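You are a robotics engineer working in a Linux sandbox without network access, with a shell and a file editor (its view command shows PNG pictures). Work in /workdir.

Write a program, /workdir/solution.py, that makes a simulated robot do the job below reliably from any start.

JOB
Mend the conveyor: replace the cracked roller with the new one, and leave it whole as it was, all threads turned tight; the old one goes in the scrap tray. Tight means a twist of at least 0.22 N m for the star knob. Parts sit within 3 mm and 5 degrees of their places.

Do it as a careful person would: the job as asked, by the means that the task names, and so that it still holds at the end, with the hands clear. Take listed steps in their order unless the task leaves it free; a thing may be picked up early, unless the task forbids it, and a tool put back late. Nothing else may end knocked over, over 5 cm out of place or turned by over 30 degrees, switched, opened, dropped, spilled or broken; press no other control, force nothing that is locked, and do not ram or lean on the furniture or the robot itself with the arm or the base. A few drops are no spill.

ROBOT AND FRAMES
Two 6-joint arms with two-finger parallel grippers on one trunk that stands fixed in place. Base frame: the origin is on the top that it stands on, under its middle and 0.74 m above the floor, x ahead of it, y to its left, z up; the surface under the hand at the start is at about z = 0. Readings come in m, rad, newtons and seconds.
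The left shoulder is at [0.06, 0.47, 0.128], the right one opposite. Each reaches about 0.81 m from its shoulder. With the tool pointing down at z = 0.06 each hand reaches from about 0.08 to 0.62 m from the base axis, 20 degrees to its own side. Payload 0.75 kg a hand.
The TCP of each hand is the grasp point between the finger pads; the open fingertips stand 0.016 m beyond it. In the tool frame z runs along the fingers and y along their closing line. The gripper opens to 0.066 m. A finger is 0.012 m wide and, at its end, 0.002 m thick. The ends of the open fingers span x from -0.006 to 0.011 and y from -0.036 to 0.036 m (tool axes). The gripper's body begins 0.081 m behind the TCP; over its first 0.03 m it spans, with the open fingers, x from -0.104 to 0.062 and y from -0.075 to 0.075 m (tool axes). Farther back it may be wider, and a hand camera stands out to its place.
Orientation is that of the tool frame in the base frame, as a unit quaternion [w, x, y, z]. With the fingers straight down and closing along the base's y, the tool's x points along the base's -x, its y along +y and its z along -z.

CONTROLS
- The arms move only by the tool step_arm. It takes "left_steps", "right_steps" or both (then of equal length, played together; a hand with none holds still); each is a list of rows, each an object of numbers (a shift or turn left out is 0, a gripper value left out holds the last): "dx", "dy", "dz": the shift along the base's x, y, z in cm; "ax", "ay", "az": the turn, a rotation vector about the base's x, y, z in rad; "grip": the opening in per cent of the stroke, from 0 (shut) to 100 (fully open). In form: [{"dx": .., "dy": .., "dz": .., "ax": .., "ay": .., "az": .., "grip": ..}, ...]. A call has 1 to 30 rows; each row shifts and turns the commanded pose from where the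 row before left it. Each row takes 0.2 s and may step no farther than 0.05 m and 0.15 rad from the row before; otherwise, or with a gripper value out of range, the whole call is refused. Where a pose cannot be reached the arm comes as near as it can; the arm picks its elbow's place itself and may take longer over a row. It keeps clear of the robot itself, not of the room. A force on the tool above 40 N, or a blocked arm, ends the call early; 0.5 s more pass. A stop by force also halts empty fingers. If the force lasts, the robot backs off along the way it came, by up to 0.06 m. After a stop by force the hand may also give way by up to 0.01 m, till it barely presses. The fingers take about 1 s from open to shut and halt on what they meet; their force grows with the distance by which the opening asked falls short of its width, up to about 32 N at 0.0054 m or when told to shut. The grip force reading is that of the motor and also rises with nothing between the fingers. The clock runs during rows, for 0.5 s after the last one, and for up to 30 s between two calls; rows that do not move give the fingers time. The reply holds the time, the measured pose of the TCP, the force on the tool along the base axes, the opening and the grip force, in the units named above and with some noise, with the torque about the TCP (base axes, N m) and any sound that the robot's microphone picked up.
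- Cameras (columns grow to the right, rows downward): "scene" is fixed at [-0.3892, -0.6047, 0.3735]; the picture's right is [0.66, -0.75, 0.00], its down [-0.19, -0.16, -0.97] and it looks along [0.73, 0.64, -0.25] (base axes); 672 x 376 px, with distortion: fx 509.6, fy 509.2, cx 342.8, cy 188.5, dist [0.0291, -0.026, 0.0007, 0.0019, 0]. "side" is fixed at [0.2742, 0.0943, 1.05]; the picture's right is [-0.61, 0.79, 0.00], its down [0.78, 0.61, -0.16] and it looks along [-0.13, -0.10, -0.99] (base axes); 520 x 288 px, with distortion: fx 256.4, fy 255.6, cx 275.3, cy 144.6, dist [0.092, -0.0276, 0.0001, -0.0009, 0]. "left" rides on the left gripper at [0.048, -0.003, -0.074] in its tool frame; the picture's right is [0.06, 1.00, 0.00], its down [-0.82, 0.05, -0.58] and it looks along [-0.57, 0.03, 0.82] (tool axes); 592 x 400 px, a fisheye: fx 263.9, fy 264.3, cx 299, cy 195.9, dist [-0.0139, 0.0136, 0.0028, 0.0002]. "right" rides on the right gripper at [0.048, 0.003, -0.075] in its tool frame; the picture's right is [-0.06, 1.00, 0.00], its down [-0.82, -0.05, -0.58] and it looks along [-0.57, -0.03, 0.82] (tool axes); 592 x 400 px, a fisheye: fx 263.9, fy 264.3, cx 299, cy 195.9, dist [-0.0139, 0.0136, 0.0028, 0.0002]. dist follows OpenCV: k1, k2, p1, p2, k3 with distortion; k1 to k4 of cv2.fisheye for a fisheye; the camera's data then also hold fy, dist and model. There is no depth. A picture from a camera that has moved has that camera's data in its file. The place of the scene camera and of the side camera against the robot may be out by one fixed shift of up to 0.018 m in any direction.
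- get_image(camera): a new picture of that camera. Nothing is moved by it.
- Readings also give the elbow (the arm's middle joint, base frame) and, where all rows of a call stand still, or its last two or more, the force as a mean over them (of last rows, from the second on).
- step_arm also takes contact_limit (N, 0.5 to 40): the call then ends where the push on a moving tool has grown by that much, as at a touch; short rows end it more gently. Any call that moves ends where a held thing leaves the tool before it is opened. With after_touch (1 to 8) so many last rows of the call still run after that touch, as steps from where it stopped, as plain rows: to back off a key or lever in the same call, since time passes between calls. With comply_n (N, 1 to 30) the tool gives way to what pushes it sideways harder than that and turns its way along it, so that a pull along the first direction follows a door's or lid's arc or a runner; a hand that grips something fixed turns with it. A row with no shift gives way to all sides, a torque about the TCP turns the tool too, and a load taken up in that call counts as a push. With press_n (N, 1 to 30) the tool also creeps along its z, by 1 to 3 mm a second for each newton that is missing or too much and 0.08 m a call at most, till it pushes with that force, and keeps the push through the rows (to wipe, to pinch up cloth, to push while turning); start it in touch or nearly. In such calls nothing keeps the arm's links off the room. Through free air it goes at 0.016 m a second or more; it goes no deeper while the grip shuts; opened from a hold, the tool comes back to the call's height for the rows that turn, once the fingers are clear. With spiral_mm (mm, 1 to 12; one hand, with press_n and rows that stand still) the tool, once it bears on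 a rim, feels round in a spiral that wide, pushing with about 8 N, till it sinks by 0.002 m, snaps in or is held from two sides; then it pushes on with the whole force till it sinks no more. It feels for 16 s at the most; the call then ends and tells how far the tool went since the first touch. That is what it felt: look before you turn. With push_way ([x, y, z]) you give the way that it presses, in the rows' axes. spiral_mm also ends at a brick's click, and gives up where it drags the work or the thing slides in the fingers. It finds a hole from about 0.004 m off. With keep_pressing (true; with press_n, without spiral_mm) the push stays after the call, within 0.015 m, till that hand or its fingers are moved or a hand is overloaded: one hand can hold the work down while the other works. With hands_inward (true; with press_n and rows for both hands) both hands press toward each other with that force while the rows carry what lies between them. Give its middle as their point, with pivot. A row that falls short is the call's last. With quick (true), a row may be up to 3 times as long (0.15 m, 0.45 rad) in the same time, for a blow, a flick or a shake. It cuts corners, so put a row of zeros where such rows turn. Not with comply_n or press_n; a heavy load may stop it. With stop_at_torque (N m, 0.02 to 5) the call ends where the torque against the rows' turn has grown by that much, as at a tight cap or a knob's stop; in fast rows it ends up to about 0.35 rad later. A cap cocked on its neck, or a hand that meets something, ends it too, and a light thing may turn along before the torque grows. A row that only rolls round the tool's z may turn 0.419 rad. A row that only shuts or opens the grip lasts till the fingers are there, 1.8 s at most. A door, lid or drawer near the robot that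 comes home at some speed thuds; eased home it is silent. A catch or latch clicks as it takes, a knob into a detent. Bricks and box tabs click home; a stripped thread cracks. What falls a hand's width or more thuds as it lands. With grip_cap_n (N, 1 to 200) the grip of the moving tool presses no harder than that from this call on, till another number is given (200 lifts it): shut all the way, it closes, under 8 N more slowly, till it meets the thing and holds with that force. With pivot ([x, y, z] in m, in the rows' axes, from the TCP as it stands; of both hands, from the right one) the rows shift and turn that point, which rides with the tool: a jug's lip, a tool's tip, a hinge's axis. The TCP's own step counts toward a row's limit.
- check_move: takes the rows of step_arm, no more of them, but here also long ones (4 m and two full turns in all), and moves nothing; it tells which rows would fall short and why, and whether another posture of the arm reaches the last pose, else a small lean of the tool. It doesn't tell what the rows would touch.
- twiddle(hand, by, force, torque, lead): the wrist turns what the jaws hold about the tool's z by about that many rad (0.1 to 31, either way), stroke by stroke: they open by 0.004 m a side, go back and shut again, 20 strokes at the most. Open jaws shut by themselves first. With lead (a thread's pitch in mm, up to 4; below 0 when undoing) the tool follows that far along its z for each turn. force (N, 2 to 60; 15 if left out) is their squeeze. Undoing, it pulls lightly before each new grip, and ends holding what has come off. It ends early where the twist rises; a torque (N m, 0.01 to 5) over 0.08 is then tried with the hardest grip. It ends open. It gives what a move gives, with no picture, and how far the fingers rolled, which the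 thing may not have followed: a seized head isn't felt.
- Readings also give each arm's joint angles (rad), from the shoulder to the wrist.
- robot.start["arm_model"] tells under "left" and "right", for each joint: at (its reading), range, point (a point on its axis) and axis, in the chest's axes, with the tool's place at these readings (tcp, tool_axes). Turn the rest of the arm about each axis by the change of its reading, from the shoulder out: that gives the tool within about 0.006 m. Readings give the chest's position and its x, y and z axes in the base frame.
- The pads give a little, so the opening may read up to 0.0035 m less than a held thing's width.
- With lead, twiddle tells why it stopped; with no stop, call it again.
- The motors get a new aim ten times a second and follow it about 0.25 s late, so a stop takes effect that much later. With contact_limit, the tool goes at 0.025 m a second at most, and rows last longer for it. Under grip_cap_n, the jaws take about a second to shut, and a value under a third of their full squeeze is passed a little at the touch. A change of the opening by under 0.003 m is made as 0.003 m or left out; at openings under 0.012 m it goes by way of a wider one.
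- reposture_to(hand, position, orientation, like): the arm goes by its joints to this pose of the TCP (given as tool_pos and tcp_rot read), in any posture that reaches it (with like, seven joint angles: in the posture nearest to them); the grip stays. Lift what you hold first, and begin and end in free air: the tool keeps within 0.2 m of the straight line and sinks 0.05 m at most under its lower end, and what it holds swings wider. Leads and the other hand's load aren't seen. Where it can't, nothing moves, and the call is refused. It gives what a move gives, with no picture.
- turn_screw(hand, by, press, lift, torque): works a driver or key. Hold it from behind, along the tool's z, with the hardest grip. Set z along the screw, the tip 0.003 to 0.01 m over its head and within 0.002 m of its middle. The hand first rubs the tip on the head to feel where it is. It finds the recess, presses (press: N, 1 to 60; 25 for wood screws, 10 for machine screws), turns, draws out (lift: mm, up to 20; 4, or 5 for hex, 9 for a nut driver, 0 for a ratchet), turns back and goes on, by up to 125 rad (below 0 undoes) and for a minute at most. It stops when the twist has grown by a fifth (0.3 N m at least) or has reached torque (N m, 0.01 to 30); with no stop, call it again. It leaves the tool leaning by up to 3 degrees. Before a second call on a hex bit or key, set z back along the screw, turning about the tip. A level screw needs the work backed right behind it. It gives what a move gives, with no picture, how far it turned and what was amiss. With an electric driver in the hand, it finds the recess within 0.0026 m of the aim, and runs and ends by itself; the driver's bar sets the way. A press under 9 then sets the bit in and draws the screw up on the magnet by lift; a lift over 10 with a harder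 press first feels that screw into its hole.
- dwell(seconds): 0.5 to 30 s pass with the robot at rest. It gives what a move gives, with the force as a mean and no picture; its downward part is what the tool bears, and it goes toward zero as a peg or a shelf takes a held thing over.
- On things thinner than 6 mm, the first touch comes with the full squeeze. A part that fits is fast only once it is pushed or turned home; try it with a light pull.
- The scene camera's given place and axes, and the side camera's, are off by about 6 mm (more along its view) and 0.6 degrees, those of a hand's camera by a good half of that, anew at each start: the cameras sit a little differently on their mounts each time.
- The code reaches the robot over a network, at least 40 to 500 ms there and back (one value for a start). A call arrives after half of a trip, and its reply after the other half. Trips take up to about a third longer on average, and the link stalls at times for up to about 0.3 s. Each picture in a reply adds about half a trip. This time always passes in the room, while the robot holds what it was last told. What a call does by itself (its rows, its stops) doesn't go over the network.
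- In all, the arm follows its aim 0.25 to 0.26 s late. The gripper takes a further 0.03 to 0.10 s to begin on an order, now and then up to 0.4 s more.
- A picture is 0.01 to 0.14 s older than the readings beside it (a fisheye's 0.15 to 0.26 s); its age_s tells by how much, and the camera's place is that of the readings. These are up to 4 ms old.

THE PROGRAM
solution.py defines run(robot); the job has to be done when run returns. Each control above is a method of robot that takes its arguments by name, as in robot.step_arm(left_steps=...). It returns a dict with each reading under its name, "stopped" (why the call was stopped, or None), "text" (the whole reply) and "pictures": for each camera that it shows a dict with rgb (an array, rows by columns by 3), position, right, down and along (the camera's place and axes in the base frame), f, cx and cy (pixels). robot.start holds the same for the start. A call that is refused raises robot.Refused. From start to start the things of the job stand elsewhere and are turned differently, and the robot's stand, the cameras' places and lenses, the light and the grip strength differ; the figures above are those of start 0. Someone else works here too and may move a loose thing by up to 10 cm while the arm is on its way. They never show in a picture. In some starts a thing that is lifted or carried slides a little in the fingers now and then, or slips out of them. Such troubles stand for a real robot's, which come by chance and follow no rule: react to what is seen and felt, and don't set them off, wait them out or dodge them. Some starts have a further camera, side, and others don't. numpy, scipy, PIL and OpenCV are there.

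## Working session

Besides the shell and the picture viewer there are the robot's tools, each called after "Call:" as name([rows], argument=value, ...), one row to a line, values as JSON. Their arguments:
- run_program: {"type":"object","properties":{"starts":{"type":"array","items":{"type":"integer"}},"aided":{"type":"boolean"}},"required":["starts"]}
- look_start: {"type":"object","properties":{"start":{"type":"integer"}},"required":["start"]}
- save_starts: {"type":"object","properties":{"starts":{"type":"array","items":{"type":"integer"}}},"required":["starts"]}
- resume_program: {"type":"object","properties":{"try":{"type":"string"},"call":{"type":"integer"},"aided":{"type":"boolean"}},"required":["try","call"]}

Start 0 reads:
time: 0.0
left_tool_pos: [0.3312, 0.1212, 0.2442]
left_tcp_rot: [-0.005, 0.003, 1.0, 0.007]
left_contact_force: [1.4, -0.2, 0.2]
left_ft_torque: [0.02, 0.01, -0.03]
left_finger_gap: 0.0661
left_grasp_force: 0.0
left_joint angles: [0.909, 0.314, 0.0, 1.094, 0.0, 1.752, 0.904]
left_elbow: [0.1519, 0.352, 0.3951]
right_tool_pos: [0.306, -0.1755, 0.2667]
right_tcp_rot: [-0.004, -0.002, 1.0, -0.005]
right_contact_force: [-0.8, 0.2, 0.3]
right_ft_torque: [-0.05, 0.0, 0.03]
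right_finger_gap: 0.0661
right_grasp_force: 0.0
right_joint angles: [0.874, 0.103, 0.0, 1.312, 0.0, 1.74, 0.871]
right_elbow: [0.1179, -0.4011, 0.4201]
chest position: [-0.0001, 0.0001, 0.1281]
chest axes: [[1.0, 0.0, 0.0], [0.0, 1.0, 0.0], [0.0, 0.0, 1.0]]
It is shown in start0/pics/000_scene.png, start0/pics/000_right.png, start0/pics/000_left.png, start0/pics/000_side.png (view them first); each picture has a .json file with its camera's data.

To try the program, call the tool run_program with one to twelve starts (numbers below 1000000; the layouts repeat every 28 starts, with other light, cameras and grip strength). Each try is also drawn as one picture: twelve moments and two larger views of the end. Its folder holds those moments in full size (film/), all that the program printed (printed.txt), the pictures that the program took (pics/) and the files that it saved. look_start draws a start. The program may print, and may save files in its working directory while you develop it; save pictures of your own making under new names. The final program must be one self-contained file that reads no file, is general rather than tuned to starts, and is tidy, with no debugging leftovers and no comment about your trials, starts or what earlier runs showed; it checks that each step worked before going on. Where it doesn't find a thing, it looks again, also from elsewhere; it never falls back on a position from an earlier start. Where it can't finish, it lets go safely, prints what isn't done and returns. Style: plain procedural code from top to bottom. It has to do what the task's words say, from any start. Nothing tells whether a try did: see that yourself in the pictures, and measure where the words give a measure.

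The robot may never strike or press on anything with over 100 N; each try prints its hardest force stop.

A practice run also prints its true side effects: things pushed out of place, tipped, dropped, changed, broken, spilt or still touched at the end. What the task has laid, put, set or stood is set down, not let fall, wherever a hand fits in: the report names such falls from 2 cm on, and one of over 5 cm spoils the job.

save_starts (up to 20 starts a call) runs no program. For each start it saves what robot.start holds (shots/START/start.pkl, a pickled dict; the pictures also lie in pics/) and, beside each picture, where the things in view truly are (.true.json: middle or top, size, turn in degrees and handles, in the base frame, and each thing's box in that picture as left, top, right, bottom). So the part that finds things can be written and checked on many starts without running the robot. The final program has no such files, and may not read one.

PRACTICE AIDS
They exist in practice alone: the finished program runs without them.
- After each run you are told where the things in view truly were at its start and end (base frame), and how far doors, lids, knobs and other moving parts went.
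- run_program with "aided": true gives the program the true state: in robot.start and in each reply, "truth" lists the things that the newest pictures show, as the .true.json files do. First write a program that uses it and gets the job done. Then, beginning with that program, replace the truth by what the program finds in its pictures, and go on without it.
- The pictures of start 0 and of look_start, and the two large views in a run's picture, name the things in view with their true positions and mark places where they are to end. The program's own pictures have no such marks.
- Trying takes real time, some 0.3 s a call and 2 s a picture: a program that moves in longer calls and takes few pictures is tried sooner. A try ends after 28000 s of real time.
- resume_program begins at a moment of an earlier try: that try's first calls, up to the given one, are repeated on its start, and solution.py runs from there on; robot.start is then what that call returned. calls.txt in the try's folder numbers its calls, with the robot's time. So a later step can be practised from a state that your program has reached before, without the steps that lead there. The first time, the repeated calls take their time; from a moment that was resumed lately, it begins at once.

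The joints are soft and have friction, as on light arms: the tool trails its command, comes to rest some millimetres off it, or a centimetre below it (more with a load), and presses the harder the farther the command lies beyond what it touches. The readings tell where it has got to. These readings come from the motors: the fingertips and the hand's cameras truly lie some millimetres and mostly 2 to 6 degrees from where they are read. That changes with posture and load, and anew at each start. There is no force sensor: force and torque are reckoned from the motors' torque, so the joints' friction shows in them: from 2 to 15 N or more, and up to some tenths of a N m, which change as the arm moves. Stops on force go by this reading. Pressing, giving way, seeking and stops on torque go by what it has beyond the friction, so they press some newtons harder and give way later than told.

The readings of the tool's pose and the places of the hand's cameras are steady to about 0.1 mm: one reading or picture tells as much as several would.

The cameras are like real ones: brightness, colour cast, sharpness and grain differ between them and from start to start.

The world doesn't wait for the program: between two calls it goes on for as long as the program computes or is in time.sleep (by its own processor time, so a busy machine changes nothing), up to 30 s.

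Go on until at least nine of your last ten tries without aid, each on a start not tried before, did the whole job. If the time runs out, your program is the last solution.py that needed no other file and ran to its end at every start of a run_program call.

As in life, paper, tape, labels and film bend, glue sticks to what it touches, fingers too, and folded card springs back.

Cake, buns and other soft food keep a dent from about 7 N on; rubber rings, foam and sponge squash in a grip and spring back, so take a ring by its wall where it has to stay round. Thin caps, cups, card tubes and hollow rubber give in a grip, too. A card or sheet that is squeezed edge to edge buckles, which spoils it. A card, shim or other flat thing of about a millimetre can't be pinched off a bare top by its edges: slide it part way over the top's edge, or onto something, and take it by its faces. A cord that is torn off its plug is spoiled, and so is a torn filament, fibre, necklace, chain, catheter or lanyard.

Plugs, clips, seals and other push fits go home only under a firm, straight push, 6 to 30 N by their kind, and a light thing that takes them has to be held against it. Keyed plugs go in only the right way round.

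```bash
cd /workdir; ls -laR . | head -60; nproc; free -g; python3 -c "import cv2, numpy, scipy; print(cv2.__version__, numpy.__version__, scipy.__version__)"; python3 --version
```

```text
.:
total 16
drwxr-xr-x  4 agent agent 4096 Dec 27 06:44 .
drwxr-xr-x 22 root  root  4096 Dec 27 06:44 ..
drwxr-xr-x  2 agent agent 4096 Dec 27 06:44 pics
drwxr-xr-x  3 agent agent 4096 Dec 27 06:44 start0

./pics:
total 8
drwxr-xr-x 2 agent agent 4096 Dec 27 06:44 .
drwxr-xr-x 4 agent agent 4096 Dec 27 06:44 ..

./start0:
total 12
drwxr-xr-x 3 agent agent 4096 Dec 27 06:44 .
drwxr-xr-x 4 agent agent 4096 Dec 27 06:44 ..
drwxr-xr-x 2 agent agent 4096 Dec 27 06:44 pics

./start0/pics:
total 1180
drwxr-xr-x 2 agent agent   4096 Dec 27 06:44 .
drwxr-xr-x 3 agent agent   4096 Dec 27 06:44 ..
-rw-r--r-- 1 agent agent    273 Jan  1  1970 000_left.json
-rw-r--r-- 1 agent agent 288738 Jan  1  1970 000_left.png
-rw-r--r-- 1 agent agent    277 Jan  1  1970 000_right.json
-rw-r--r-- 1 agent agent 300084 Jan  1  1970 000_right.png
-rw-r--r-- 1 agent agent    277 Jan  1  1970 000_scene.json
-rw-r--r-- 1 agent agent 371287 Jan  1  1970 000_scene.png
-rw-r--r-- 1 agent agent    273 Jan  1  1970 000_side.json
-rw-r--r-- 1 agent agent 215738 Jan  1  1970 000_side.png
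2
               total        used        free      shared  buff/cache   available
Mem:               3           0           3           0           0           3
Swap:              0           0           0
4.12.0 2.3.5 1.16.1
Python 3.13.15
```

View /workdir/start0/pics/000_scene.png

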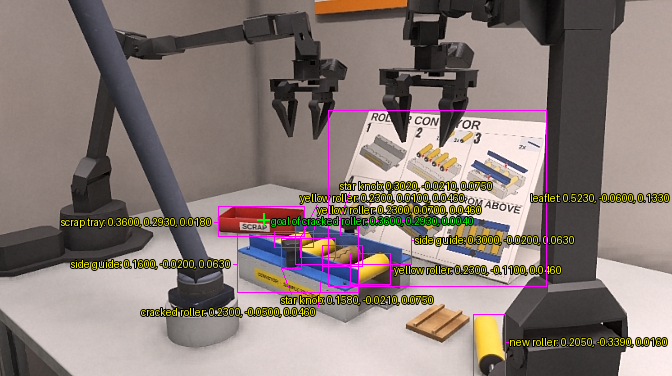

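View /workdir/start0/pics/000_right.png

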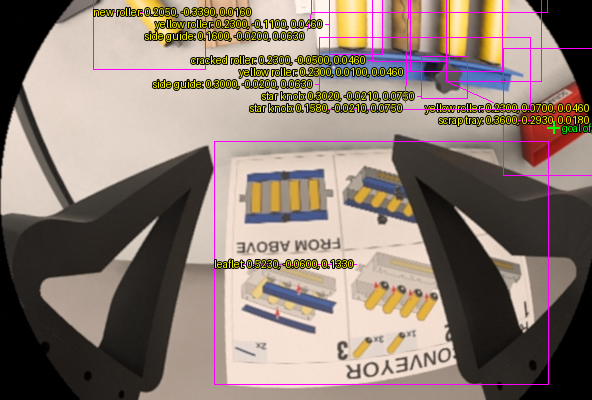

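View /workdir/start0/pics/000_left.png

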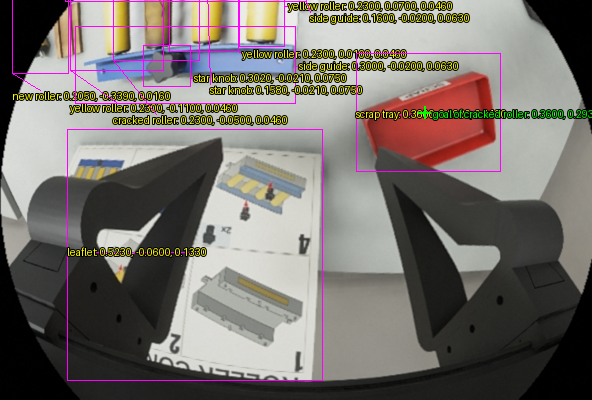

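View /workdir/start0/pics/000_side.png

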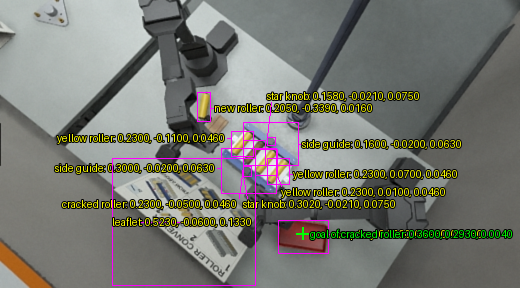

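Call:
save_starts(starts=[0,1,2,3,4,5,6,7,8,9,10,11,12,13,14,15,16,17,18,19])

```text
shots/0: start.pkl, pics/000_scene.true.json, pics/000_right.true.json, pics/000_left.true.json, pics/000_side.true.json
shots/1: start.pkl, pics/000_scene.true.json, pics/000_right.true.json, pics/000_left.true.json, pics/000_side.true.json
shots/2: start.pkl, pics/000_scene.true.json, pics/000_right.true.json, pics/000_left.true.json, pics/000_side.true.json
shots/3: start.pkl, pics/000_scene.true.json, pics/000_right.true.json, pics/000_left.true.json, pics/000_side.true.json
shots/4: start.pkl, pics/000_scene.true.json, pics/000_right.true.json, pics/000_left.true.json, pics/000_side.true.json
shots/5: start.pkl, pics/000_scene.true.json, pics/000_right.true.json, pics/000_left.true.json, pics/000_side.true.json
shots/6: start.pkl, pics/000_scene.true.json, pics/000_right.true.json, pics/000_left.true.json, pics/000_side.true.json
shots/7: start.pkl, pics/000_scene.true.json, pics/000_right.true.json, pics/000_left.true.json, pics/000_side.true.json
shots/8: start.pkl, pics/000_scene.true.json, pics/000_right.true.json, pics/000_left.true.json, pics/000_side.true.json
shots/9: start.pkl, pics/000_scene.true.json, pics/000_right.true.json, pics/000_left.true.json, pics/000_side.true.json
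shots/10: start.pkl, pics/000_scene.true.json, pics/000_right.true.json, pics/000_left.true.json, pics/000_side.true.json
shots/11: start.pkl, pics/000_scene.true.json, pics/000_right.true.json, pics/000_left.true.json, pics/000_side.true.json
shots/12: start.pkl, pics/000_scene.true.json, pics/000_right.true.json, pics/000_left.true.json, pics/000_side.true.json
shots/13: start.pkl, pics/000_scene.true.json, pics/000_right.true.json, pics/000_left.true.json, pics/000_side.true.json
shots/14: start.pkl, pics/000_scene.true.json, pics/000_right.true.json, pics/000_left.true.json, pics/000_side.true.json
shots/15: start.pkl, pics/000_scene.true.json, pics/000_right.true.json, pics/000_left.true.json, pics/000_side.true.json
shots/16: start.pkl, pics/000_scene.true.json, pics/000_right.true.json, pics/000_left.true.json, pics/000_side.true.json
shots/17: start.pkl, pics/000_scene.true.json, pics/000_right.true.json, pics/000_left.true.json, pics/000_side.true.json
shots/18: start.pkl, pics/000_scene.true.json, pics/000_right.true.json, pics/000_left.true.json, pics/000_side.true.json
shots/19: start.pkl, pics/000_scene.true.json, pics/000_right.true.json, pics/000_left.true.json, pics/000_side.true.json
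```

```bash
cd /workdir; cat start0/pics/*.json
```

```text
{"position": [0.2842, 0.1173, 0.3196], "right": [-0.0558, 0.9984, 0.0135], "down": [0.8224, 0.0383, 0.5677], "along": [0.5661, 0.0428, -0.8232], "f": 263.9, "cx": 299.0, "cy": 195.9, "fy": 264.3, "dist": [-0.0139, 0.0136, 0.0028, 0.0002], "model": "fisheye", "age_s": 0.16}{"position": [0.2583, -0.1726, 0.3418], "right": [0.0558, 0.9983, -0.0112], "down": [0.8217, -0.0396, 0.5686], "along": [0.5672, -0.0408, -0.8225], "f": 263.9, "cx": 299.0, "cy": 195.9, "fy": 264.3, "dist": [-0.0139, 0.0136, 0.0028, 0.0002], "model": "fisheye", "age_s": 0.197}{"position": [-0.3892, -0.6047, 0.3735], "right": [0.6563, -0.7545, 0.0], "down": [-0.1875, -0.1631, -0.9686], "along": [0.7308, 0.6357, -0.2485], "f": 509.6, "cx": 342.8, "cy": 188.5, "fy": 509.2, "dist": [0.0291, -0.026, 0.0007, 0.0019, 0], "model": "radial", "age_s": 0.111}{"position": [0.2742, 0.0943, 1.05], "right": [-0.6146, 0.7888, 0.0], "down": [0.7786, 0.6066, -0.1608], "along": [-0.1268, -0.0988, -0.987], "f": 256.4, "cx": 275.3, "cy": 144.6, "fy": 255.6, "dist": [0.092, -0.0276, 0.0001, -0.0009, 0], "model": "radial", "age_s": 0.109}
```

Call:
save_starts(starts=[20,21,22,23,24,25,26,27])

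```text
shots/20: start.pkl, pics/000_scene.true.json, pics/000_right.true.json, pics/000_left.true.json, pics/000_side.true.json
shots/21: start.pkl, pics/000_scene.true.json, pics/000_right.true.json, pics/000_left.true.json, pics/000_side.true.json
shots/22: start.pkl, pics/000_scene.true.json, pics/000_right.true.json, pics/000_left.true.json, pics/000_side.true.json
shots/23: start.pkl, pics/000_scene.true.json, pics/000_right.true.json, pics/000_left.true.json, pics/000_side.true.json
shots/24: start.pkl, pics/000_scene.true.json, pics/000_right.true.json, pics/000_left.true.json, pics/000_side.true.json
shots/25: start.pkl, pics/000_scene.true.json, pics/000_right.true.json, pics/000_left.true.json, pics/000_side.true.json
shots/26: start.pkl, pics/000_scene.true.json, pics/000_right.true.json, pics/000_left.true.json, pics/000_side.true.json
shots/27: start.pkl, pics/000_scene.true.json, pics/000_right.true.json, pics/000_left.true.json, pics/000_side.true.json
```

```bash
cd /workdir; ls shots/0 shots/0/pics; cat shots/0/pics/000_scene.true.json; python3 -c "
import pickle
d=pickle.load(open('shots/0/start.pkl','rb'))
for k,v in d.items():
    if k=='pictures':
        for c,p in v.items(): print(c,{a:(b if a!='rgb' else b.shape) for a,b in p.items()})
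    else: print(k,':',v)
"
```

```text
shots/0:
pics
start.pkl

shots/0/pics:
000_left.json
000_left.png
000_left.true.json
000_right.json
000_right.png
000_right.true.json
000_scene.json
000_scene.png
000_scene.true.json
000_side.json
000_side.png
000_side.true.json
{"time_s": 0.0, "things": [{"name": "yellow roller", "centre": [0.23, 0.07, 0.046], "size": [0.032, 0.128, 0.032], "yaw": -90.0, "tilt": 0, "foot_top_z": [0.03, 0.062], "box": [274, 231, 313, 247]}, {"name": "yellow roller", "centre": [0.23, 0.01, 0.046], "size": [0.032, 0.128, 0.032], "yaw": -90.0, "tilt": 0, "foot_top_z": [0.03, 0.062], "box": [300, 238, 335, 257]}, {"name": "new roller", "centre": [0.205, -0.339, 0.016], "size": [0.032, 0.128, 0.032], "yaw": -60.0, "tilt": 0, "foot_top_z": [0.0, 0.032], "box": [473, 314, 505, 376]}, {"name": "yellow roller", "centre": [0.23, -0.11, 0.046], "size": [0.032, 0.128, 0.032], "yaw": -90.0, "tilt": 0, "foot_top_z": [0.03, 0.062], "box": [350, 253, 390, 284]}, {"name": "side guide", "centre": [0.3, -0.02, 0.063], "size": [0.25, 0.03, 0.026], "yaw": -90.0, "tilt": 0, "foot_top_z": [0.05, 0.076], "box": [295, 220, 411, 264]}, {"name": "side guide", "centre": [0.16, -0.02, 0.063], "size": [0.25, 0.03, 0.026], "yaw": 90.0, "tilt": 0, "foot_top_z": [0.05, 0.076], "box": [237, 233, 358, 292]}, {"name": "star knob", "centre": [0.302, -0.021, 0.075], "size": [0.032, 0.032, 0.042], "yaw": -90.0, "tilt": 0, "foot_top_z": [0.054, 0.096], "box": [340, 218, 358, 235]}, {"name": "star knob", "centre": [0.158, -0.021, 0.075], "size": [0.032, 0.032, 0.042], "yaw": -90.0, "tilt": 0, "foot_top_z": [0.054, 0.096], "box": [281, 238, 301, 268]}, {"name": "cracked roller", "centre": [0.23, -0.05, 0.046], "size": [0.032, 0.128, 0.032], "yaw": -90.0, "tilt": 0, "foot_top_z": [0.03, 0.062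], "box": [322, 245, 362, 266]}, {"name": "scrap", "top": [0.36, 0.293, 0.004], "size": [0.174, 0.094], "yaw": -60.0}, {"name": "scrap tray", "centre": [0.36, 0.293, 0.018], "size": [0.18, 0.1, 0.035], "yaw": -60.0, "tilt": 0, "foot_top_z": [0.0, 0.035], "box": [218, 206, 304, 236]}, {"name": "leaflet", "centre": [0.523, -0.06, 0.133], "size": [0.42, 0.193, 0.265], "yaw": -90.0, "tilt": 0, "foot_top_z": [0.0, 0.265], "box": [328, 110, 546, 286]}]}stopped : None
text : time: 0.0
left_tool_pos: [0.3312, 0.1212, 0.2442]
left_tcp_rot: [-0.005, 0.003, 1.0, 0.007]
left_contact_force: [1.4, -0.2, 0.2]
left_ft_torque: [0.02, 0.01, -0.03]
left_finger_gap: 0.0661
left_grasp_force: 0.0
left_joint angles: [0.909, 0.314, 0.0, 1.094, 0.0, 1.752, 0.904]
left_elbow: [0.1519, 0.352, 0.3951]
right_tool_pos: [0.306, -0.1755, 0.2667]
right_tcp_rot: [-0.004, -0.002, 1.0, -0.005]
right_contact_force: [-0.8, 0.2, 0.3]
right_ft_torque: [-0.05, 0.0, 0.03]
right_finger_gap: 0.0661
right_grasp_force: 0.0
right_joint angles: [0.874, 0.103, 0.0, 1.312, 0.0, 1.74, 0.871]
right_elbow: [0.1179, -0.4011, 0.4201]
chest position: [-0.0001, 0.0001, 0.1281]
chest axes: [[1.0, 0.0, 0.0], [0.0, 1.0, 0.0], [0.0, 0.0, 1.0]]
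time : 0.0
left_tool_pos : [0.3312, 0.1212, 0.2442]
left_tcp_rot : [-0.005, 0.003, 1.0, 0.007]
left_contact_force : [1.4, -0.2, 0.2]
left_ft_torque : [0.02, 0.01, -0.03]
left_finger_gap : 0.0661
left_grasp_force : 0.0
left_joint angles : [0.909, 0.314, 0.0, 1.094, 0.0, 1.752, 0.904]
left_elbow : [0.1519, 0.352, 0.3951]
right_tool_pos : [0.306, -0.1755, 0.2667]
right_tcp_rot : [-0.004, -0.002, 1.0, -0.005]
right_contact_force : [-0.8, 0.2, 0.3]
right_ft_torque : [-0.05, 0.0, 0.03]
right_finger_gap : 0.0661
right_grasp_force : 0.0
right_joint angles : [0.874, 0.103, 0.0, 1.312, 0.0, 1.74, 0.871]
right_elbow : [0.1179, -0.4011, 0.4201]
chest position : [-0.0001, 0.0001, 0.1281]
chest axes : [[1.0, 0.0, 0.0], [0.0, 1.0, 0.0], [0.0, 0.0, 1.0]]
scene {'position': array([-0.3892, -0.6047,  0.3735]), 'right': array([ 0.6563, -0.7545,  0.    ]), 'down': array([-0.1875, -0.1631, -0.9686]), 'along': array([ 0.7308,  0.6357, -0.2485]), 'f': 509.6, 'cx': 342.8, 'cy': 188.5, 'fy': 509.2, 'dist': array([ 0.0291, -0.026 ,  0.0007,  0.0019,  0.    ]), 'model': 'radial', 'age_s': 0.111, 'rgb': (376, 672, 3)}
right {'position': array([ 0.2583, -0.1726,  0.3418]), 'right': array([ 0.0558,  0.9983, -0.0112]), 'down': array([ 0.8217, -0.0396,  0.5686]), 'along': array([ 0.5672, -0.0408, -0.8225]), 'f': 263.9, 'cx': 299.0, 'cy': 195.9, 'fy': 264.3, 'dist': array([-0.0139,  0.0136,  0.0028,  0.0002]), 'model': 'fisheye', 'age_s': 0.197, 'rgb': (400, 592, 3)}
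left {'position': array([0.2842, 0.1173, 0.3196]), 'right': array([-0.0558,  0.9984,  0.0135]), 'down': array([0.8224, 0.0383, 0.5677]), 'along': array([ 0.5661,  0.0428, -0.8232]), 'f': 263.9, 'cx': 299.0, 'cy': 195.9, 'fy': 264.3, 'dist': array([-0.0139,  0.0136,  0.0028,  0.0002]), 'model': 'fisheye', 'age_s': 0.16, 'rgb': (400, 592, 3)}
side {'position': array([0.2742, 0.0943, 1.05  ]), 'right': array([-0.6146,  0.7888,  0.    ]), 'down': array([ 0.7786,  0.6066, -0.1608]), 'along': array([-0.1268, -0.0988, -0.987 ]), 'f': 256.4, 'cx': 275.3, 'cy': 144.6, 'fy': 255.6, 'dist': array([ 0.092 , -0.0276,  0.0001, -0.0009,  0.    ]), 'model': 'radial', 'age_s': 0.109, 'rgb': (288, 520, 3)}
arm_model : {'left': {'at': [0.90967, 0.31346, 0.0, 1.09362, 0.0, 1.75179, 0.90408], 'range': [[-3.05433, 3.05433], [-1.81514, 1.22173], [0.0, 0.0], [0.03491, 3.10669], [-3.05433, 3.05433], [-1.8326, 2.19911], [-3.05433, 3.05433]], 'point': [[0.06, 0.47, -0.048], [0.06, 0.47, 0.0], [0.06, 0.47, 0.0], [0.1516, 0.3523, 0.2671], [0.2727, 0.1965, 0.2997], [0.3333, 0.1186, 0.316], [0.3322, 0.1201, 0.2112]], 'axis': [[0.0, 0.0, -1.0], [0.7893, 0.614, 0.0], [0.0, 0.0, 0.0], [0.7893, 0.614, 0.0], [-0.6058, 0.7787, -0.163], [0.7893, 0.614, 0.0], [0.0105, -0.0136, 0.9999]], 'slides': [False, False, False, False, False, False, False], 'tcp': [0.3313, 0.1214, 0.1162], 'tool_axes': [[-0.9999, 0.0048, 0.0098], [0.0049, 0.9999, 0.0136], [-0.0097, 0.0136, -0.9999]]}, 'right': {'at': [0.87458, 0.10332, 0.0, 1.31266, 0.00052, 1.7394, 0.87074], 'range': [[-3.05433, 3.05433], [-1.81514, 1.22173], [0.0, 0.0], [0.03491, 3.10669], [-3.05433, 3.05433], [-1.8326, 2.19911], [-3.05433, 3.05433]], 'point': [[0.06, -0.47, -0.048], [0.06, -0.47, 0.0], [0.06, -0.47, 0.0], [0.1178, -0.4008, 0.2923], [0.2445, -0.2492,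 0.3231], [0.3079, -0.1734, 0.3385], [0.3069, -0.1745, 0.2338]], 'axis': [[0.0, 0.0, 1.0], [-0.7673, 0.6413, 0.0], [0.0, 0.0, 0.0], [-0.7673, 0.6413, 0.0], [0.6336, 0.7581, 0.1541], [-0.7673, 0.6412, 0.0005], [-0.0092, -0.0103, -0.9999]], 'slides': [False, False, False, False, False, False, False], 'tcp': [0.3061, -0.1754, 0.1388], 'tool_axes': [[-1.0, -0.0031, 0.0085], [-0.0032, 0.9999, -0.0103], [-0.0084, -0.0103, -0.9999]]}}
```

```bash
cd /workdir; cat > tab.py <<'E'
import json,glob,pickle
for s in range(28):
    seen={}
    for c in ['side','scene','left','right']:
        try: d=json.load(open(f'shots/{s}/pics/000_{c}.true.json'))
        except: continue
        for t in d['things']:
            seen[(t['name'],tuple(t.get('centre',t.get('top'))))]=t
    st=pickle.load(open(f'shots/{s}/start.pkl','rb'))
    print('---',s, st['left_tool_pos'], st['right_tool_pos'], {c:(p['position'].tolist(),p['rgb'].shape[:2],p['f']) for c,p in st['pictures'].items() if c in('scene','side')})
    for k in sorted(seen):
        t=seen[k]
        if t['name'] in('scrap',): continue
        print('   ',t['name'],k[1],t['size'],t['yaw'])
E
python3 tab.py | head -130
```

```text
--- 0 [0.3312, 0.1212, 0.2442] [0.306, -0.1755, 0.2667] {'scene': ([-0.3892, -0.6047, 0.3735], (376, 672), 509.6), 'side': ([0.2742, 0.0943, 1.05], (288, 520), 256.4)}
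    cracked roller (0.23, -0.05, 0.046) [0.032, 0.128, 0.032] -90.0
    leaflet (0.523, -0.06, 0.133) [0.42, 0.193, 0.265] -90.0
    new roller (0.205, -0.339, 0.016) [0.032, 0.128, 0.032] -60.0
    scrap tray (0.36, 0.293, 0.018) [0.18, 0.1, 0.035] -60.0
    side guide (0.16, -0.02, 0.063) [0.25, 0.03, 0.026] 90.0
    side guide (0.3, -0.02, 0.063) [0.25, 0.03, 0.026] -90.0
    star knob (0.158, -0.021, 0.075) [0.032, 0.032, 0.042] -90.0
    star knob (0.302, -0.021, 0.075) [0.032, 0.032, 0.042] -90.0
    yellow roller (0.23, -0.11, 0.046) [0.032, 0.128, 0.032] -90.0
    yellow roller (0.23, 0.01, 0.046) [0.032, 0.128, 0.032] -90.0
    yellow roller (0.23, 0.07, 0.046) [0.032, 0.128, 0.032] -90.0
--- 1 [0.3477, 0.0576, 0.2439] [0.3629, -0.3376, 0.246] {'scene': ([0.1467, -0.8975, 0.3216], (376, 672), 509.6), 'side': ([-0.0793, -0.2492, 1.3338], (288, 520), 389.8)}
    cracked roller (0.28, -0.15, 0.046) [0.032, 0.128, 0.032] -90.0
    leaflet (0.601, -0.091, 0.133) [0.42, 0.193, 0.265] -90.0
    new roller (0.416, -0.327, 0.016) [0.032, 0.128, 0.032] -156.0
    scrap tray (0.237, 0.168, 0.018) [0.18, 0.1, 0.035] -59.0
    side guide (0.21, -0.12, 0.063) [0.25, 0.03, 0.026] 90.0
    side guide (0.35, -0.12, 0.063) [0.25, 0.03, 0.026] -90.0
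    star knob (0.208, -0.121, 0.075) [0.032, 0.032, 0.042] -90.0
    star knob (0.352, -0.121, 0.075) [0.032, 0.032, 0.042] -90.0
    yellow roller (0.28, -0.21, 0.046) [0.032, 0.128, 0.032] -90.0
    yellow roller (0.28, -0.09, 0.046) [0.032, 0.128, 0.032] -90.0
    yellow roller (0.28, -0.03, 0.046) [0.032, 0.128, 0.032] -90.0
--- 2 [0.3425, 0.0832, 0.2437] [0.3246, -0.2625, 0.2455] {'scene': ([-0.2709, -0.6362, 0.5044], (376, 672), 509.6), 'side': ([0.0138, 0.0027, 0.9916], (288, 520), 368.7)}
    cracked roller (0.23, -0.15, 0.046) [0.032, 0.128, 0.032] -90.0
    leaflet (0.535, -0.214, 0.133) [0.42, 0.193, 0.265] -96.0
    new roller (0.373, -0.086, 0.016) [0.032, 0.128, 0.032] -171.0
    scrap tray (0.228, 0.159, 0.018) [0.18, 0.1, 0.035] -67.0
    side guide (0.16, -0.12, 0.063) [0.25, 0.03, 0.026] 90.0
    side guide (0.3, -0.12, 0.063) [0.25, 0.03, 0.026] -90.0
    star knob (0.158, -0.121, 0.075) [0.032, 0.032, 0.042] -90.0
    star knob (0.302, -0.121, 0.075) [0.032, 0.032, 0.042] -90.0
    yellow roller (0.23, -0.21, 0.046) [0.032, 0.128, 0.032] -90.0
    yellow roller (0.23, -0.09, 0.046) [0.032, 0.128, 0.032] -90.0
    yellow roller (0.23, -0.03, 0.046) [0.032, 0.128, 0.032] -90.0
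--- 3 [0.2877, 0.0179, 0.2435] [0.3519, -0.2226, 0.2449] {'scene': ([-0.57, -0.4283, 0.3786], (376, 672), 509.6), 'side': ([-0.0613, -0.0376, 0.9862], (288, 520), 314.7)}
    cracked roller (0.18, -0.1, 0.046) [0.032, 0.128, 0.032] -90.0
    leaflet (0.444, -0.15, 0.133) [0.42, 0.193, 0.265] -104.0
    new roller (0.041, -0.256, 0.016) [0.032, 0.128, 0.032] -71.0
    scrap tray (0.24, 0.195, 0.018) [0.18, 0.1, 0.035] -70.0
    side guide (0.11, -0.07, 0.063) [0.25, 0.03, 0.026] 90.0
    side guide (0.25, -0.07, 0.063) [0.25, 0.03, 0.026] -90.0
    star knob (0.108, -0.071, 0.075) [0.032, 0.032, 0.042] -90.0
    star knob (0.252, -0.071, 0.075) [0.032, 0.032, 0.042] -90.0
    yellow roller (0.18, -0.16, 0.046) [0.032, 0.128, 0.032] -90.0
    yellow roller (0.18, -0.04, 0.046) [0.032, 0.128, 0.032] -90.0
    yellow roller (0.18, 0.02, 0.046) [0.032, 0.128, 0.032] -90.0
--- 4 [0.338, 0.1008, 0.2442] [0.3203, -0.1479, 0.2445] {'scene': ([-0.4287, -0.5047, 0.4549], (376, 672), 490.0), 'side': ([-0.1266, 0.1112, 0.9721], (288, 520), 389.8)}
    cracked roller (0.18, -0.05, 0.046) [0.032, 0.128, 0.032] -90.0
    leaflet (0.467, -0.084, 0.133) [0.42, 0.193, 0.265] -93.0
    new roller (0.055, -0.194, 0.016) [0.032, 0.128, 0.032] 137.0
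    scrap tray (0.246, 0.254, 0.018) [0.18, 0.1, 0.035] -97.0
    side guide (0.11, -0.02, 0.063) [0.25, 0.03, 0.026] 90.0
    side guide (0.25, -0.02, 0.063) [0.25, 0.03, 0.026] -90.0
    star knob (0.108, -0.021, 0.075) [0.032, 0.032, 0.042] -90.0
    star knob (0.252, -0.021, 0.075) [0.032, 0.032, 0.042] -90.0
    yellow roller (0.18, -0.11, 0.046) [0.032, 0.128, 0.032] -90.0
    yellow roller (0.18, 0.01, 0.046) [0.032, 0.128, 0.032] -90.0
    yellow roller (0.18, 0.07, 0.046) [0.032, 0.128, 0.032] -90.0
--- 5 [0.3006, 0.4696, 0.3237] [0.3183, -0.3681, 0.3287] {'scene': ([-0.4236, -0.9783, 0.6881], (376, 672), 509.6), 'side': ([-0.2606, 0.1287, 1.3957], (288, 520), 389.8)}
    cracked roller (0.18, -0.15, 0.046) [0.032, 0.128, 0.032] -90.0
    leaflet (0.43, -0.23, 0.133) [0.42, 0.193, 0.265] -91.0
    new roller (0.201, -0.29, 0.016) [0.032, 0.128, 0.032] -90.0
    scrap tray (0.242, 0.165, 0.018) [0.18, 0.1, 0.035] -100.0
    side guide (0.11, -0.12, 0.063) [0.25, 0.03, 0.026] 90.0
    side guide (0.25, -0.12, 0.063) [0.25, 0.03, 0.026] -90.0
    star knob (0.108, -0.121, 0.075) [0.032, 0.032, 0.042] -90.0
    star knob (0.252, -0.121, 0.075) [0.032, 0.032, 0.042] -90.0
    yellow roller (0.18, -0.21, 0.046) [0.032, 0.128, 0.032] -90.0
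    yellow roller (0.18, -0.09, 0.046) [0.032, 0.128, 0.032] -90.0
    yellow roller (0.18, -0.03, 0.046) [0.032, 0.128, 0.032] -90.0
--- 6 [0.335, 0.2496, 0.2458] [0.3388, -0.0972, 0.2444] {'scene': ([-0.5128, -0.48, 0.4101], (376, 672), 509.6), 'side': ([-0.0811, 0.2299, 1.0254], (288, 520), 318.0)}
    cracked roller (0.18, 0.0, 0.046) [0.032, 0.128, 0.032] -90.0
    leaflet (0.43, -0.06, 0.133) [0.42, 0.193, 0.265] -93.0
    new roller (0.242, -0.268, 0.016) [0.032, 0.128, 0.032] 58.0
    scrap tray (0.235, 0.351, 0.018) [0.18, 0.1, 0.035] -121.0
    side guide (0.11, 0.03, 0.063) [0.25, 0.03, 0.026] 90.0
    side guide (0.25, 0.03, 0.063) [0.25, 0.03, 0.026] -90.0
    star knob (0.108, 0.029, 0.075) [0.032, 0.032, 0.042] -90.0
    star knob (0.252, 0.029, 0.075) [0.032, 0.032, 0.042] -90.0
    yellow roller (0.18, -0.06, 0.046) [0.032, 0.128, 0.032] -90.0
    yellow roller (0.18, 0.06, 0.046) [0.032, 0.128, 0.032] -90.0
    yellow roller (0.18, 0.12, 0.046) [0.032, 0.128, 0.032] -90.0
--- 7 [0.3183, 0.38, 0.2884] [0.3954, -0.4705, 0.2038] {'scene': ([-0.628, -0.9449, 0.6128], (376, 672), 509.6), 'side': ([-0.0856, 0.1752, 1.1017], (288, 520), 345.6)}
    cracked roller (0.18, 0.05, 0.046) [0.032, 0.128, 0.032] -90.0
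    new roller (0.253, -0.111, 0.016) [0.032, 0.128, 0.032] 78.0
    scrap tray (0.267, 0.385, 0.018) [0.18, 0.1, 0.035] -113.0
    side guide (0.11, 0.08, 0.063) [0.25, 0.03, 0.026] 90.0
    side guide (0.25, 0.08, 0.063) [0.25, 0.03, 0.026] -90.0
    star knob (0.108, 0.079, 0.075) [0.032, 0.032, 0.042] -90.0
    star knob (0.252, 0.079, 0.075) [0.032, 0.032, 0.042] -90.0
    yellow roller (0.18, -0.01, 0.046) [0.032, 0.128, 0.032] -90.0
    yellow roller (0.18, 0.11, 0.046) [0.032, 0.128, 0.032] -90.0
    yellow roller (0.18, 0.17, 0.046) [0.032, 0.128, 0.032] -90.0
--- 8 [0.2801, 0.2169, 0.3082] [0.287, -0.0296, 0.2437] {'scene': ([-0.1784, -0.5, 0.4559], (376, 672), 509.6), 'side': ([0.4176, 0.0685, 1.3545], (288, 520), 389.8)}
    cracked roller (0.28, 0.05, 0.046) [0.032, 0.128, 0.032] -90.0
    leaflet (0.548, 0.124, 0.133) [0.42, 0.193, 0.265] -91.0
    new roller (0.36, -0.102, 0.016) [0.032, 0.128, 0.032] -106.0
    scrap tray (0.25, 0.401, 0.018) [0.18, 0.1, 0.035] -97.0
    side guide (0.21, 0.08, 0.063) [0.25, 0.03, 0.026] 90.0
    side guide (0.35, 0.08, 0.063) [0.25, 0.03, 0.026] -90.0
    star knob (0.208, 0.079, 0.075) [0.032, 0.032, 0.042] -90.0
    star knob (0.352, 0.079, 0.075) [0.032, 0.032, 0.042] -90.0
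    yellow roller (0.28, -0.01, 0.046) [0.032, 0.128, 0.032] -90.0
    yellow roller (0.28, 0.11, 0.046) [0.032, 0.128, 0.032] -90.0
    yellow roller (0.28, 0.17, 0.046) [0.032, 0.128, 0.032] -90.0
--- 9 [0.3411, 0.0888, 0.2446] [0.3504, -0.227, 0.2454] {'scene': ([-0.3572, 0.4651, 0.4413], (376, 672), 482.4), 'side': ([-0.149, 0.0896, 1.3132], (288, 520), 389.8)}
    cracked roller (0.33, -0.1, 0.046) [0.032, 0.128, 0.032] -90.0
    leaflet (0.607, -0.16, 0.133) [0.42, 0.193, 0.265] -84.0
    new roller (0.351, -0.376, 0.016) [0.032, 0.128, 0.032] -135.0
    scrap tray (0.28, 0.232, 0.018) [0.18, 0.1, 0.035] -86.0
    side guide (0.26, -0.07, 0.063) [0.25, 0.03, 0.026] 90.0
    side guide (0.4, -0.07, 0.063) [0.25, 0.03, 0.026] -90.0
    star knob (0.258, -0.071, 0.075) [0.032, 0.032, 0.042] -90.0
    star knob (0.402, -0.071, 0.075) [0.032, 0.032, 0.042] -90.0
    yellow roller (0.33, -0.16, 0.046) [0.032, 0.128, 0.032] -90.0
    yellow roller (0.33, -0.04, 0.046) [0.032, 0.128, 0.032] -90.0
    yellow roller (0.33, 0.02, 0.046) [0.032, 0.128, 0.032] -90.0
--- 10 [0.3422, 0.0844, 0.244] [0.308, -0.1718, 0.2459] {'scene': ([0.0077, -0.7378, 0.3478], (376, 672), 509.6), 'side': ([0.0738, 0.0859, 1.0091], (288, 520), 381.2)}
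    cracked roller (0.28, -0.1, 0.046) [0.032, 0.128, 0.032] -90.0
    leaflet (0.59, -0.107, 0.133) [0.42, 0.193, 0.265] -87.0
    new roller (0.43, -0.138, 0.016) [0.032, 0.128, 0.032] -180.0
    scrap tray (0.343, 0.256, 0.018) [0.18, 0.1, 0.035] -99.0
    side guide (0.21, -0.07, 0.063) [0.25, 0.03, 0.026] 90.0
    side guide (0.35, -0.07, 0.063) [0.25, 0.03, 0.026] -90.0
    star knob (0.208, -0.071, 0.075) [0.032, 0.032, 0.042] -90.0
    star knob (0.352, -0.071, 0.075) [0.032, 0.032, 0.042] -90.0
    yellow roller (0.28, -0.16, 0.046) [0.032, 0.128, 0.032] -90.0
    yellow roller (0.28, -0.04, 0.046) [0.032, 0.128, 0.032] -90.0
```

```bash
cd /workdir; mkdir -p v; python3 -c "
from PIL import Image
im=Image.open('shots/0/pics/000_scene.png'); im.crop((200,90,600,376)).resize((1400,1001),Image.LANCZOS).save('v/a.png')
im=Image.open('shots/0/pics/000_right.png'); im.resize((1184,800),Image.LANCZOS).save('v/b.png')
"
```

```text
(no output)
```

View /workdir/v/a.png

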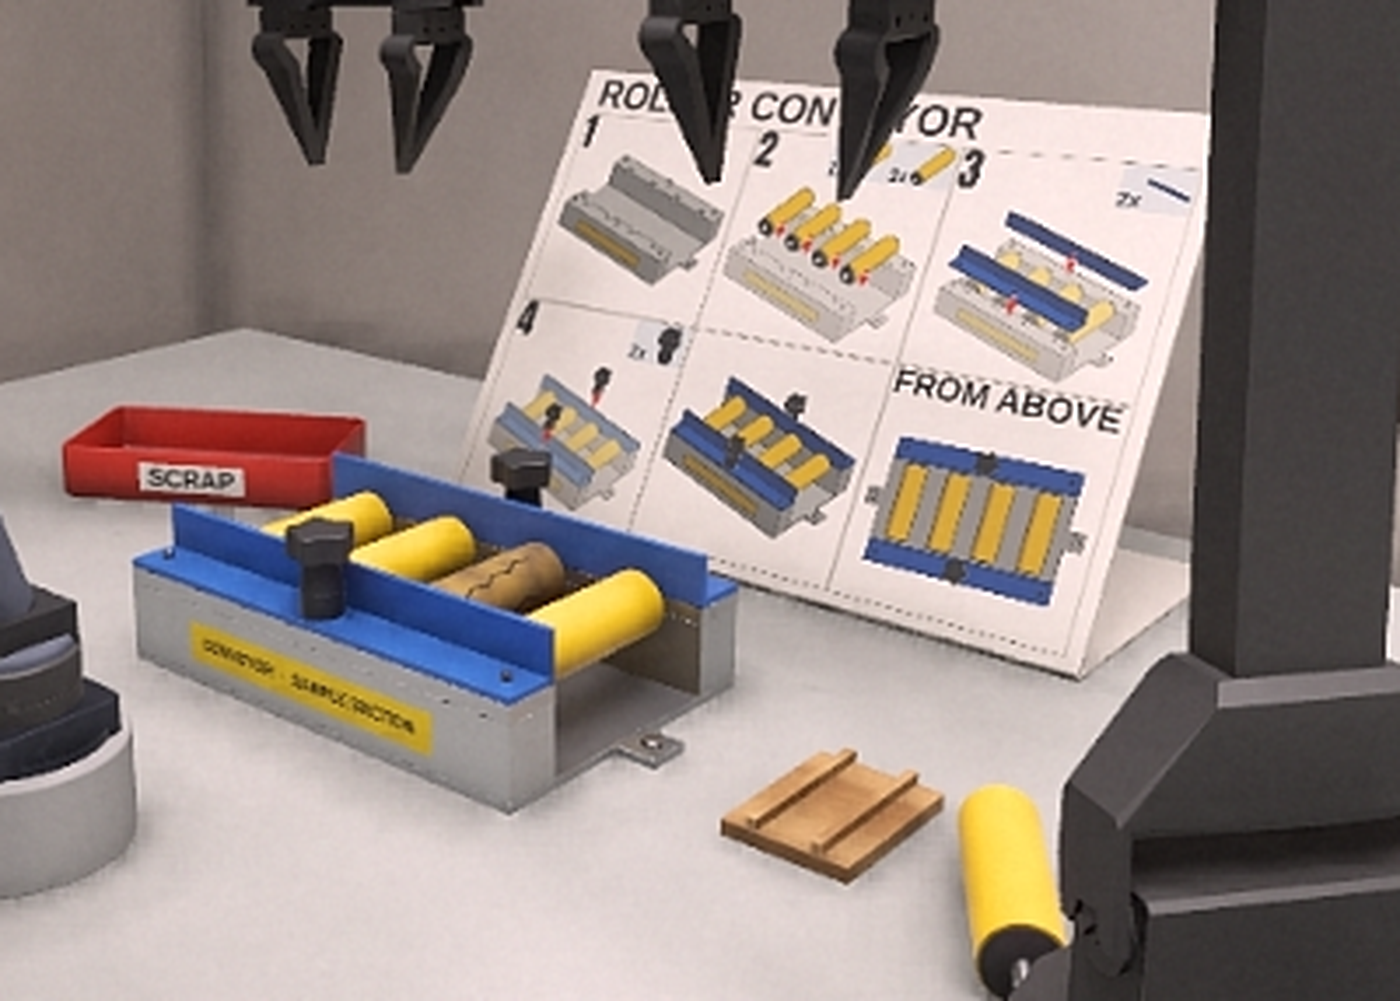

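View /workdir/v/b.png

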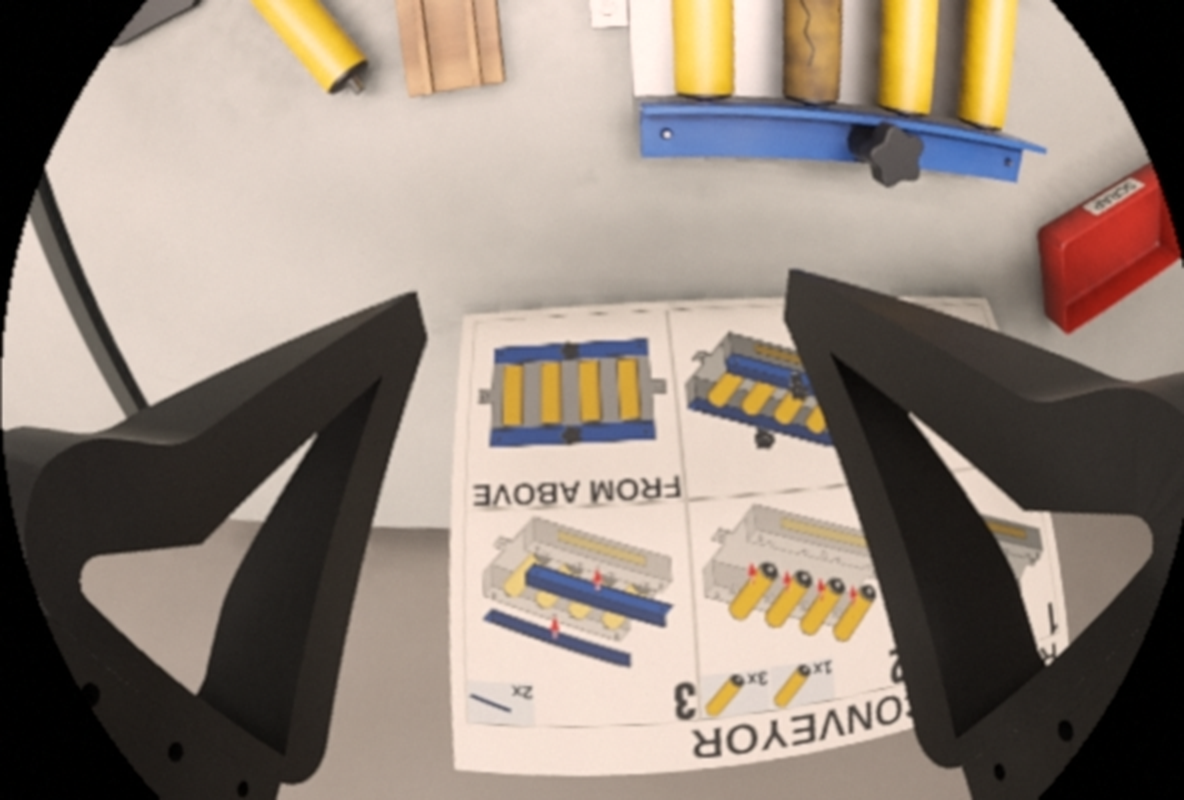

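```bash
cd /workdir; cat > tab2.py <<'E'
import json,glob,pickle,sys
import numpy as np
for s in range(28):
    seen={}
    for c in ['side','scene','left','right']:
        try: d=json.load(open(f'shots/{s}/pics/000_{c}.true.json'))
        except: continue
        for t in d['things']:
            seen[(t['name'],tuple(t.get('centre',t.get('top'))))]=t
    st=pickle.load(open(f'shots/{s}/start.pkl','rb'))
    g=[t for k,t in seen.items() if k[0]=='side guide']
    c=np.mean([t['centre'] for t in g],0)
    def f(n):
        return [(t['centre'][:2],t['yaw']) for k,t in seen.items() if k[0]==n]
    print(s,'C',c[:2].round(3),g[0]['yaw'],'crk',np.round(np.array(f('cracked roller')[0][0])-c[:2],3),'new',f('new roller'),'tray',f('scrap tray'),'leaf',f('leaflet'), set(k[0] for k in seen)-{'side guide','cracked roller','new roller','scrap tray','leaflet','yellow roller','star knob','scrap'}, 'side' in st['pictures'])
E
python3 tab2.py
python3 -c "
from PIL import Image,ImageDraw
for k in range(2):
    W=Image.new('RGB',(520*4,288*4))
    for i in range(14):
        s=k*14+i
        try: im=Image.open(f'shots/{s}/pics/000_side.png')
        except: continue
        ImageDraw.Draw(im).text((5,5),str(s),fill=(255,0,0))
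        W.paste(im,(520*(i%4),288*(i//4)))
    W.save(f'v/side{k}.png')
    W=Image.new('RGB',(504*4,282*4))
    for i in range(14):
        s=k*14+i
        im=Image.open(f'shots/{s}/pics/000_scene.png').resize((504,282),Image.LANCZOS)
        ImageDraw.Draw(im).text((5,5),str(s),fill=(255,0,0))
        W.paste(im,(504*(i%4),282*(i//4)))
    W.save(f'v/scene{k}.png')
"
```

```text
0 C [ 0.23 -0.02] -90.0 crk [ 0.   -0.03] new [([0.205, -0.339], -60.0)] tray [([0.36, 0.293], -60.0)] leaf [([0.523, -0.06], -90.0)] set() True
1 C [ 0.28 -0.12] -90.0 crk [ 0.   -0.03] new [([0.416, -0.327], -156.0)] tray [([0.237, 0.168], -59.0)] leaf [([0.601, -0.091], -90.0)] set() True
2 C [ 0.23 -0.12] -90.0 crk [ 0.   -0.03] new [([0.373, -0.086], -171.0)] tray [([0.228, 0.159], -67.0)] leaf [([0.535, -0.214], -96.0)] set() True
3 C [ 0.18 -0.07] -90.0 crk [ 0.   -0.03] new [([0.041, -0.256], -71.0)] tray [([0.24, 0.195], -70.0)] leaf [([0.444, -0.15], -104.0)] set() True
4 C [ 0.18 -0.02] -90.0 crk [ 0.   -0.03] new [([0.055, -0.194], 137.0)] tray [([0.246, 0.254], -97.0)] leaf [([0.467, -0.084], -93.0)] set() True
5 C [ 0.18 -0.12] -90.0 crk [ 0.   -0.03] new [([0.201, -0.29], -90.0)] tray [([0.242, 0.165], -100.0)] leaf [([0.43, -0.23], -91.0)] set() True
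6 C [0.18 0.03] -90.0 crk [ 0.   -0.03] new [([0.242, -0.268], 58.0)] tray [([0.235, 0.351], -121.0)] leaf [([0.43, -0.06], -93.0)] set() True
7 C [0.18 0.08] -90.0 crk [ 0.   -0.03] new [([0.253, -0.111], 78.0)] tray [([0.267, 0.385], -113.0)] leaf [] set() True
8 C [0.28 0.08] -90.0 crk [ 0.   -0.03] new [([0.36, -0.102], -106.0)] tray [([0.25, 0.401], -97.0)] leaf [([0.548, 0.124], -91.0)] set() True
9 C [ 0.33 -0.07] -90.0 crk [ 0.   -0.03] new [([0.351, -0.376], -135.0)] tray [([0.28, 0.232], -86.0)] leaf [([0.607, -0.16], -84.0)] set() True
10 C [ 0.28 -0.07] -90.0 crk [ 0.   -0.03] new [([0.43, -0.138], -180.0)] tray [([0.343, 0.256], -99.0)] leaf [([0.59, -0.107], -87.0)] set() True
11 C [ 0.18 -0.02] -90.0 crk [ 0.   -0.03] new [([0.302, -0.07], 179.0)] tray [([0.268, 0.211], -117.0)] leaf [([0.446, -0.151], -93.0)] set() True
12 C [ 0.33 -0.12] -90.0 crk [ 0.   -0.03] new [([0.483, -0.194], -3.0)] tray [([0.303, 0.165], -80.0)] leaf [([0.632, -0.198], -91.0)] set() True
13 C [ 0.28 -0.02] -90.0 crk [ 0.   -0.03] new [([0.299, -0.187], 75.0)] tray [([0.364, 0.227], -95.0)] leaf [([0.564, 0.004], -95.0)] set() True
14 C [0.23 0.03] -90.0 crk [ 0.   -0.03] new [([0.282, -0.156], 78.0)] tray [([0.399, 0.3], -60.0)] leaf [([0.504, -0.056], -93.0)] set() True
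15 C [ 0.28 -0.02] -90.0 crk [ 0.   -0.03] new [([0.251, -0.319], 75.0)] tray [([0.31, 0.311], -56.0)] leaf [([0.547, -0.048], -91.0)] set() True
16 C [ 0.18 -0.07] -90.0 crk [ 0.   -0.03] new [([0.21, -0.415], -120.0)] tray [([0.168, 0.19], -91.0)] leaf [([0.452, -0.081], -88.0)] set() True
17 C [0.28 0.03] -90.0 crk [ 0.   -0.03] new [([0.374, -0.306], 46.0)] tray [([0.329, 0.35], -80.0)] leaf [([0.545, 0.044], -91.0)] set() True
18 C [ 0.28 -0.02] -90.0 crk [ 0.   -0.03] new [([0.106, -0.281], 122.0)] tray [([0.4, 0.228], -61.0)] leaf [([0.564, -0.163], -83.0)] set() True
19 C [0.28 0.03] -90.0 crk [ 0.   -0.03] new [([0.142, 0.013], 6.0)] tray [([0.345, 0.356], -62.0)] leaf [([0.571, 0.052], -84.0)] set() True
20 C [0.18 0.03] -90.0 crk [ 0.   -0.03] new [([0.186, -0.28], -65.0)] tray [([0.343, 0.298], -62.0)] leaf [([0.444, -0.074], -75.0)] set() True
21 C [ 0.18 -0.12] -90.0 crk [ 0.   -0.03] new [([0.132, -0.273], -107.0)] tray [] leaf [([0.471, -0.157], -94.0)] set() True
22 C [0.23 0.03] -90.0 crk [ 0.   -0.03] new [([0.255, -0.327], 111.0)] tray [([0.259, 0.354], -65.0)] leaf [([0.476, -0.06], -93.0)] set() True
23 C [ 0.18 -0.02] -90.0 crk [ 0.   -0.03] new [([0.004, -0.199], 69.0)] tray [([0.137, 0.241], -59.0)] leaf [([0.45, -0.063], -90.0)] set() True
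24 C [0.33 0.08] -90.0 crk [ 0.   -0.03] new [([0.164, -0.122], 92.0)] tray [([0.377, 0.334], -107.0)] leaf [([0.636, 0.076], -86.0)] set() True
25 C [ 0.33 -0.02] -90.0 crk [ 0.   -0.03] new [([0.119, -0.168], 13.0)] tray [([0.288, 0.217], -64.0)] leaf [([0.559, -0.132], -96.0)] set() True
26 C [0.33 0.08] -90.0 crk [ 0.   -0.03] new [([0.387, -0.23], 39.0)] tray [([0.388, 0.409], -120.0)] leaf [([0.566, -0.07], -88.0)] set() True
27 C [ 0.23 -0.12] -90.0 crk [ 0.   -0.03] new [([0.078, -0.142], -6.0)] tray [([0.417, 0.15], -101.0)] leaf [([0.471, -0.184], -94.0)] set() True
```

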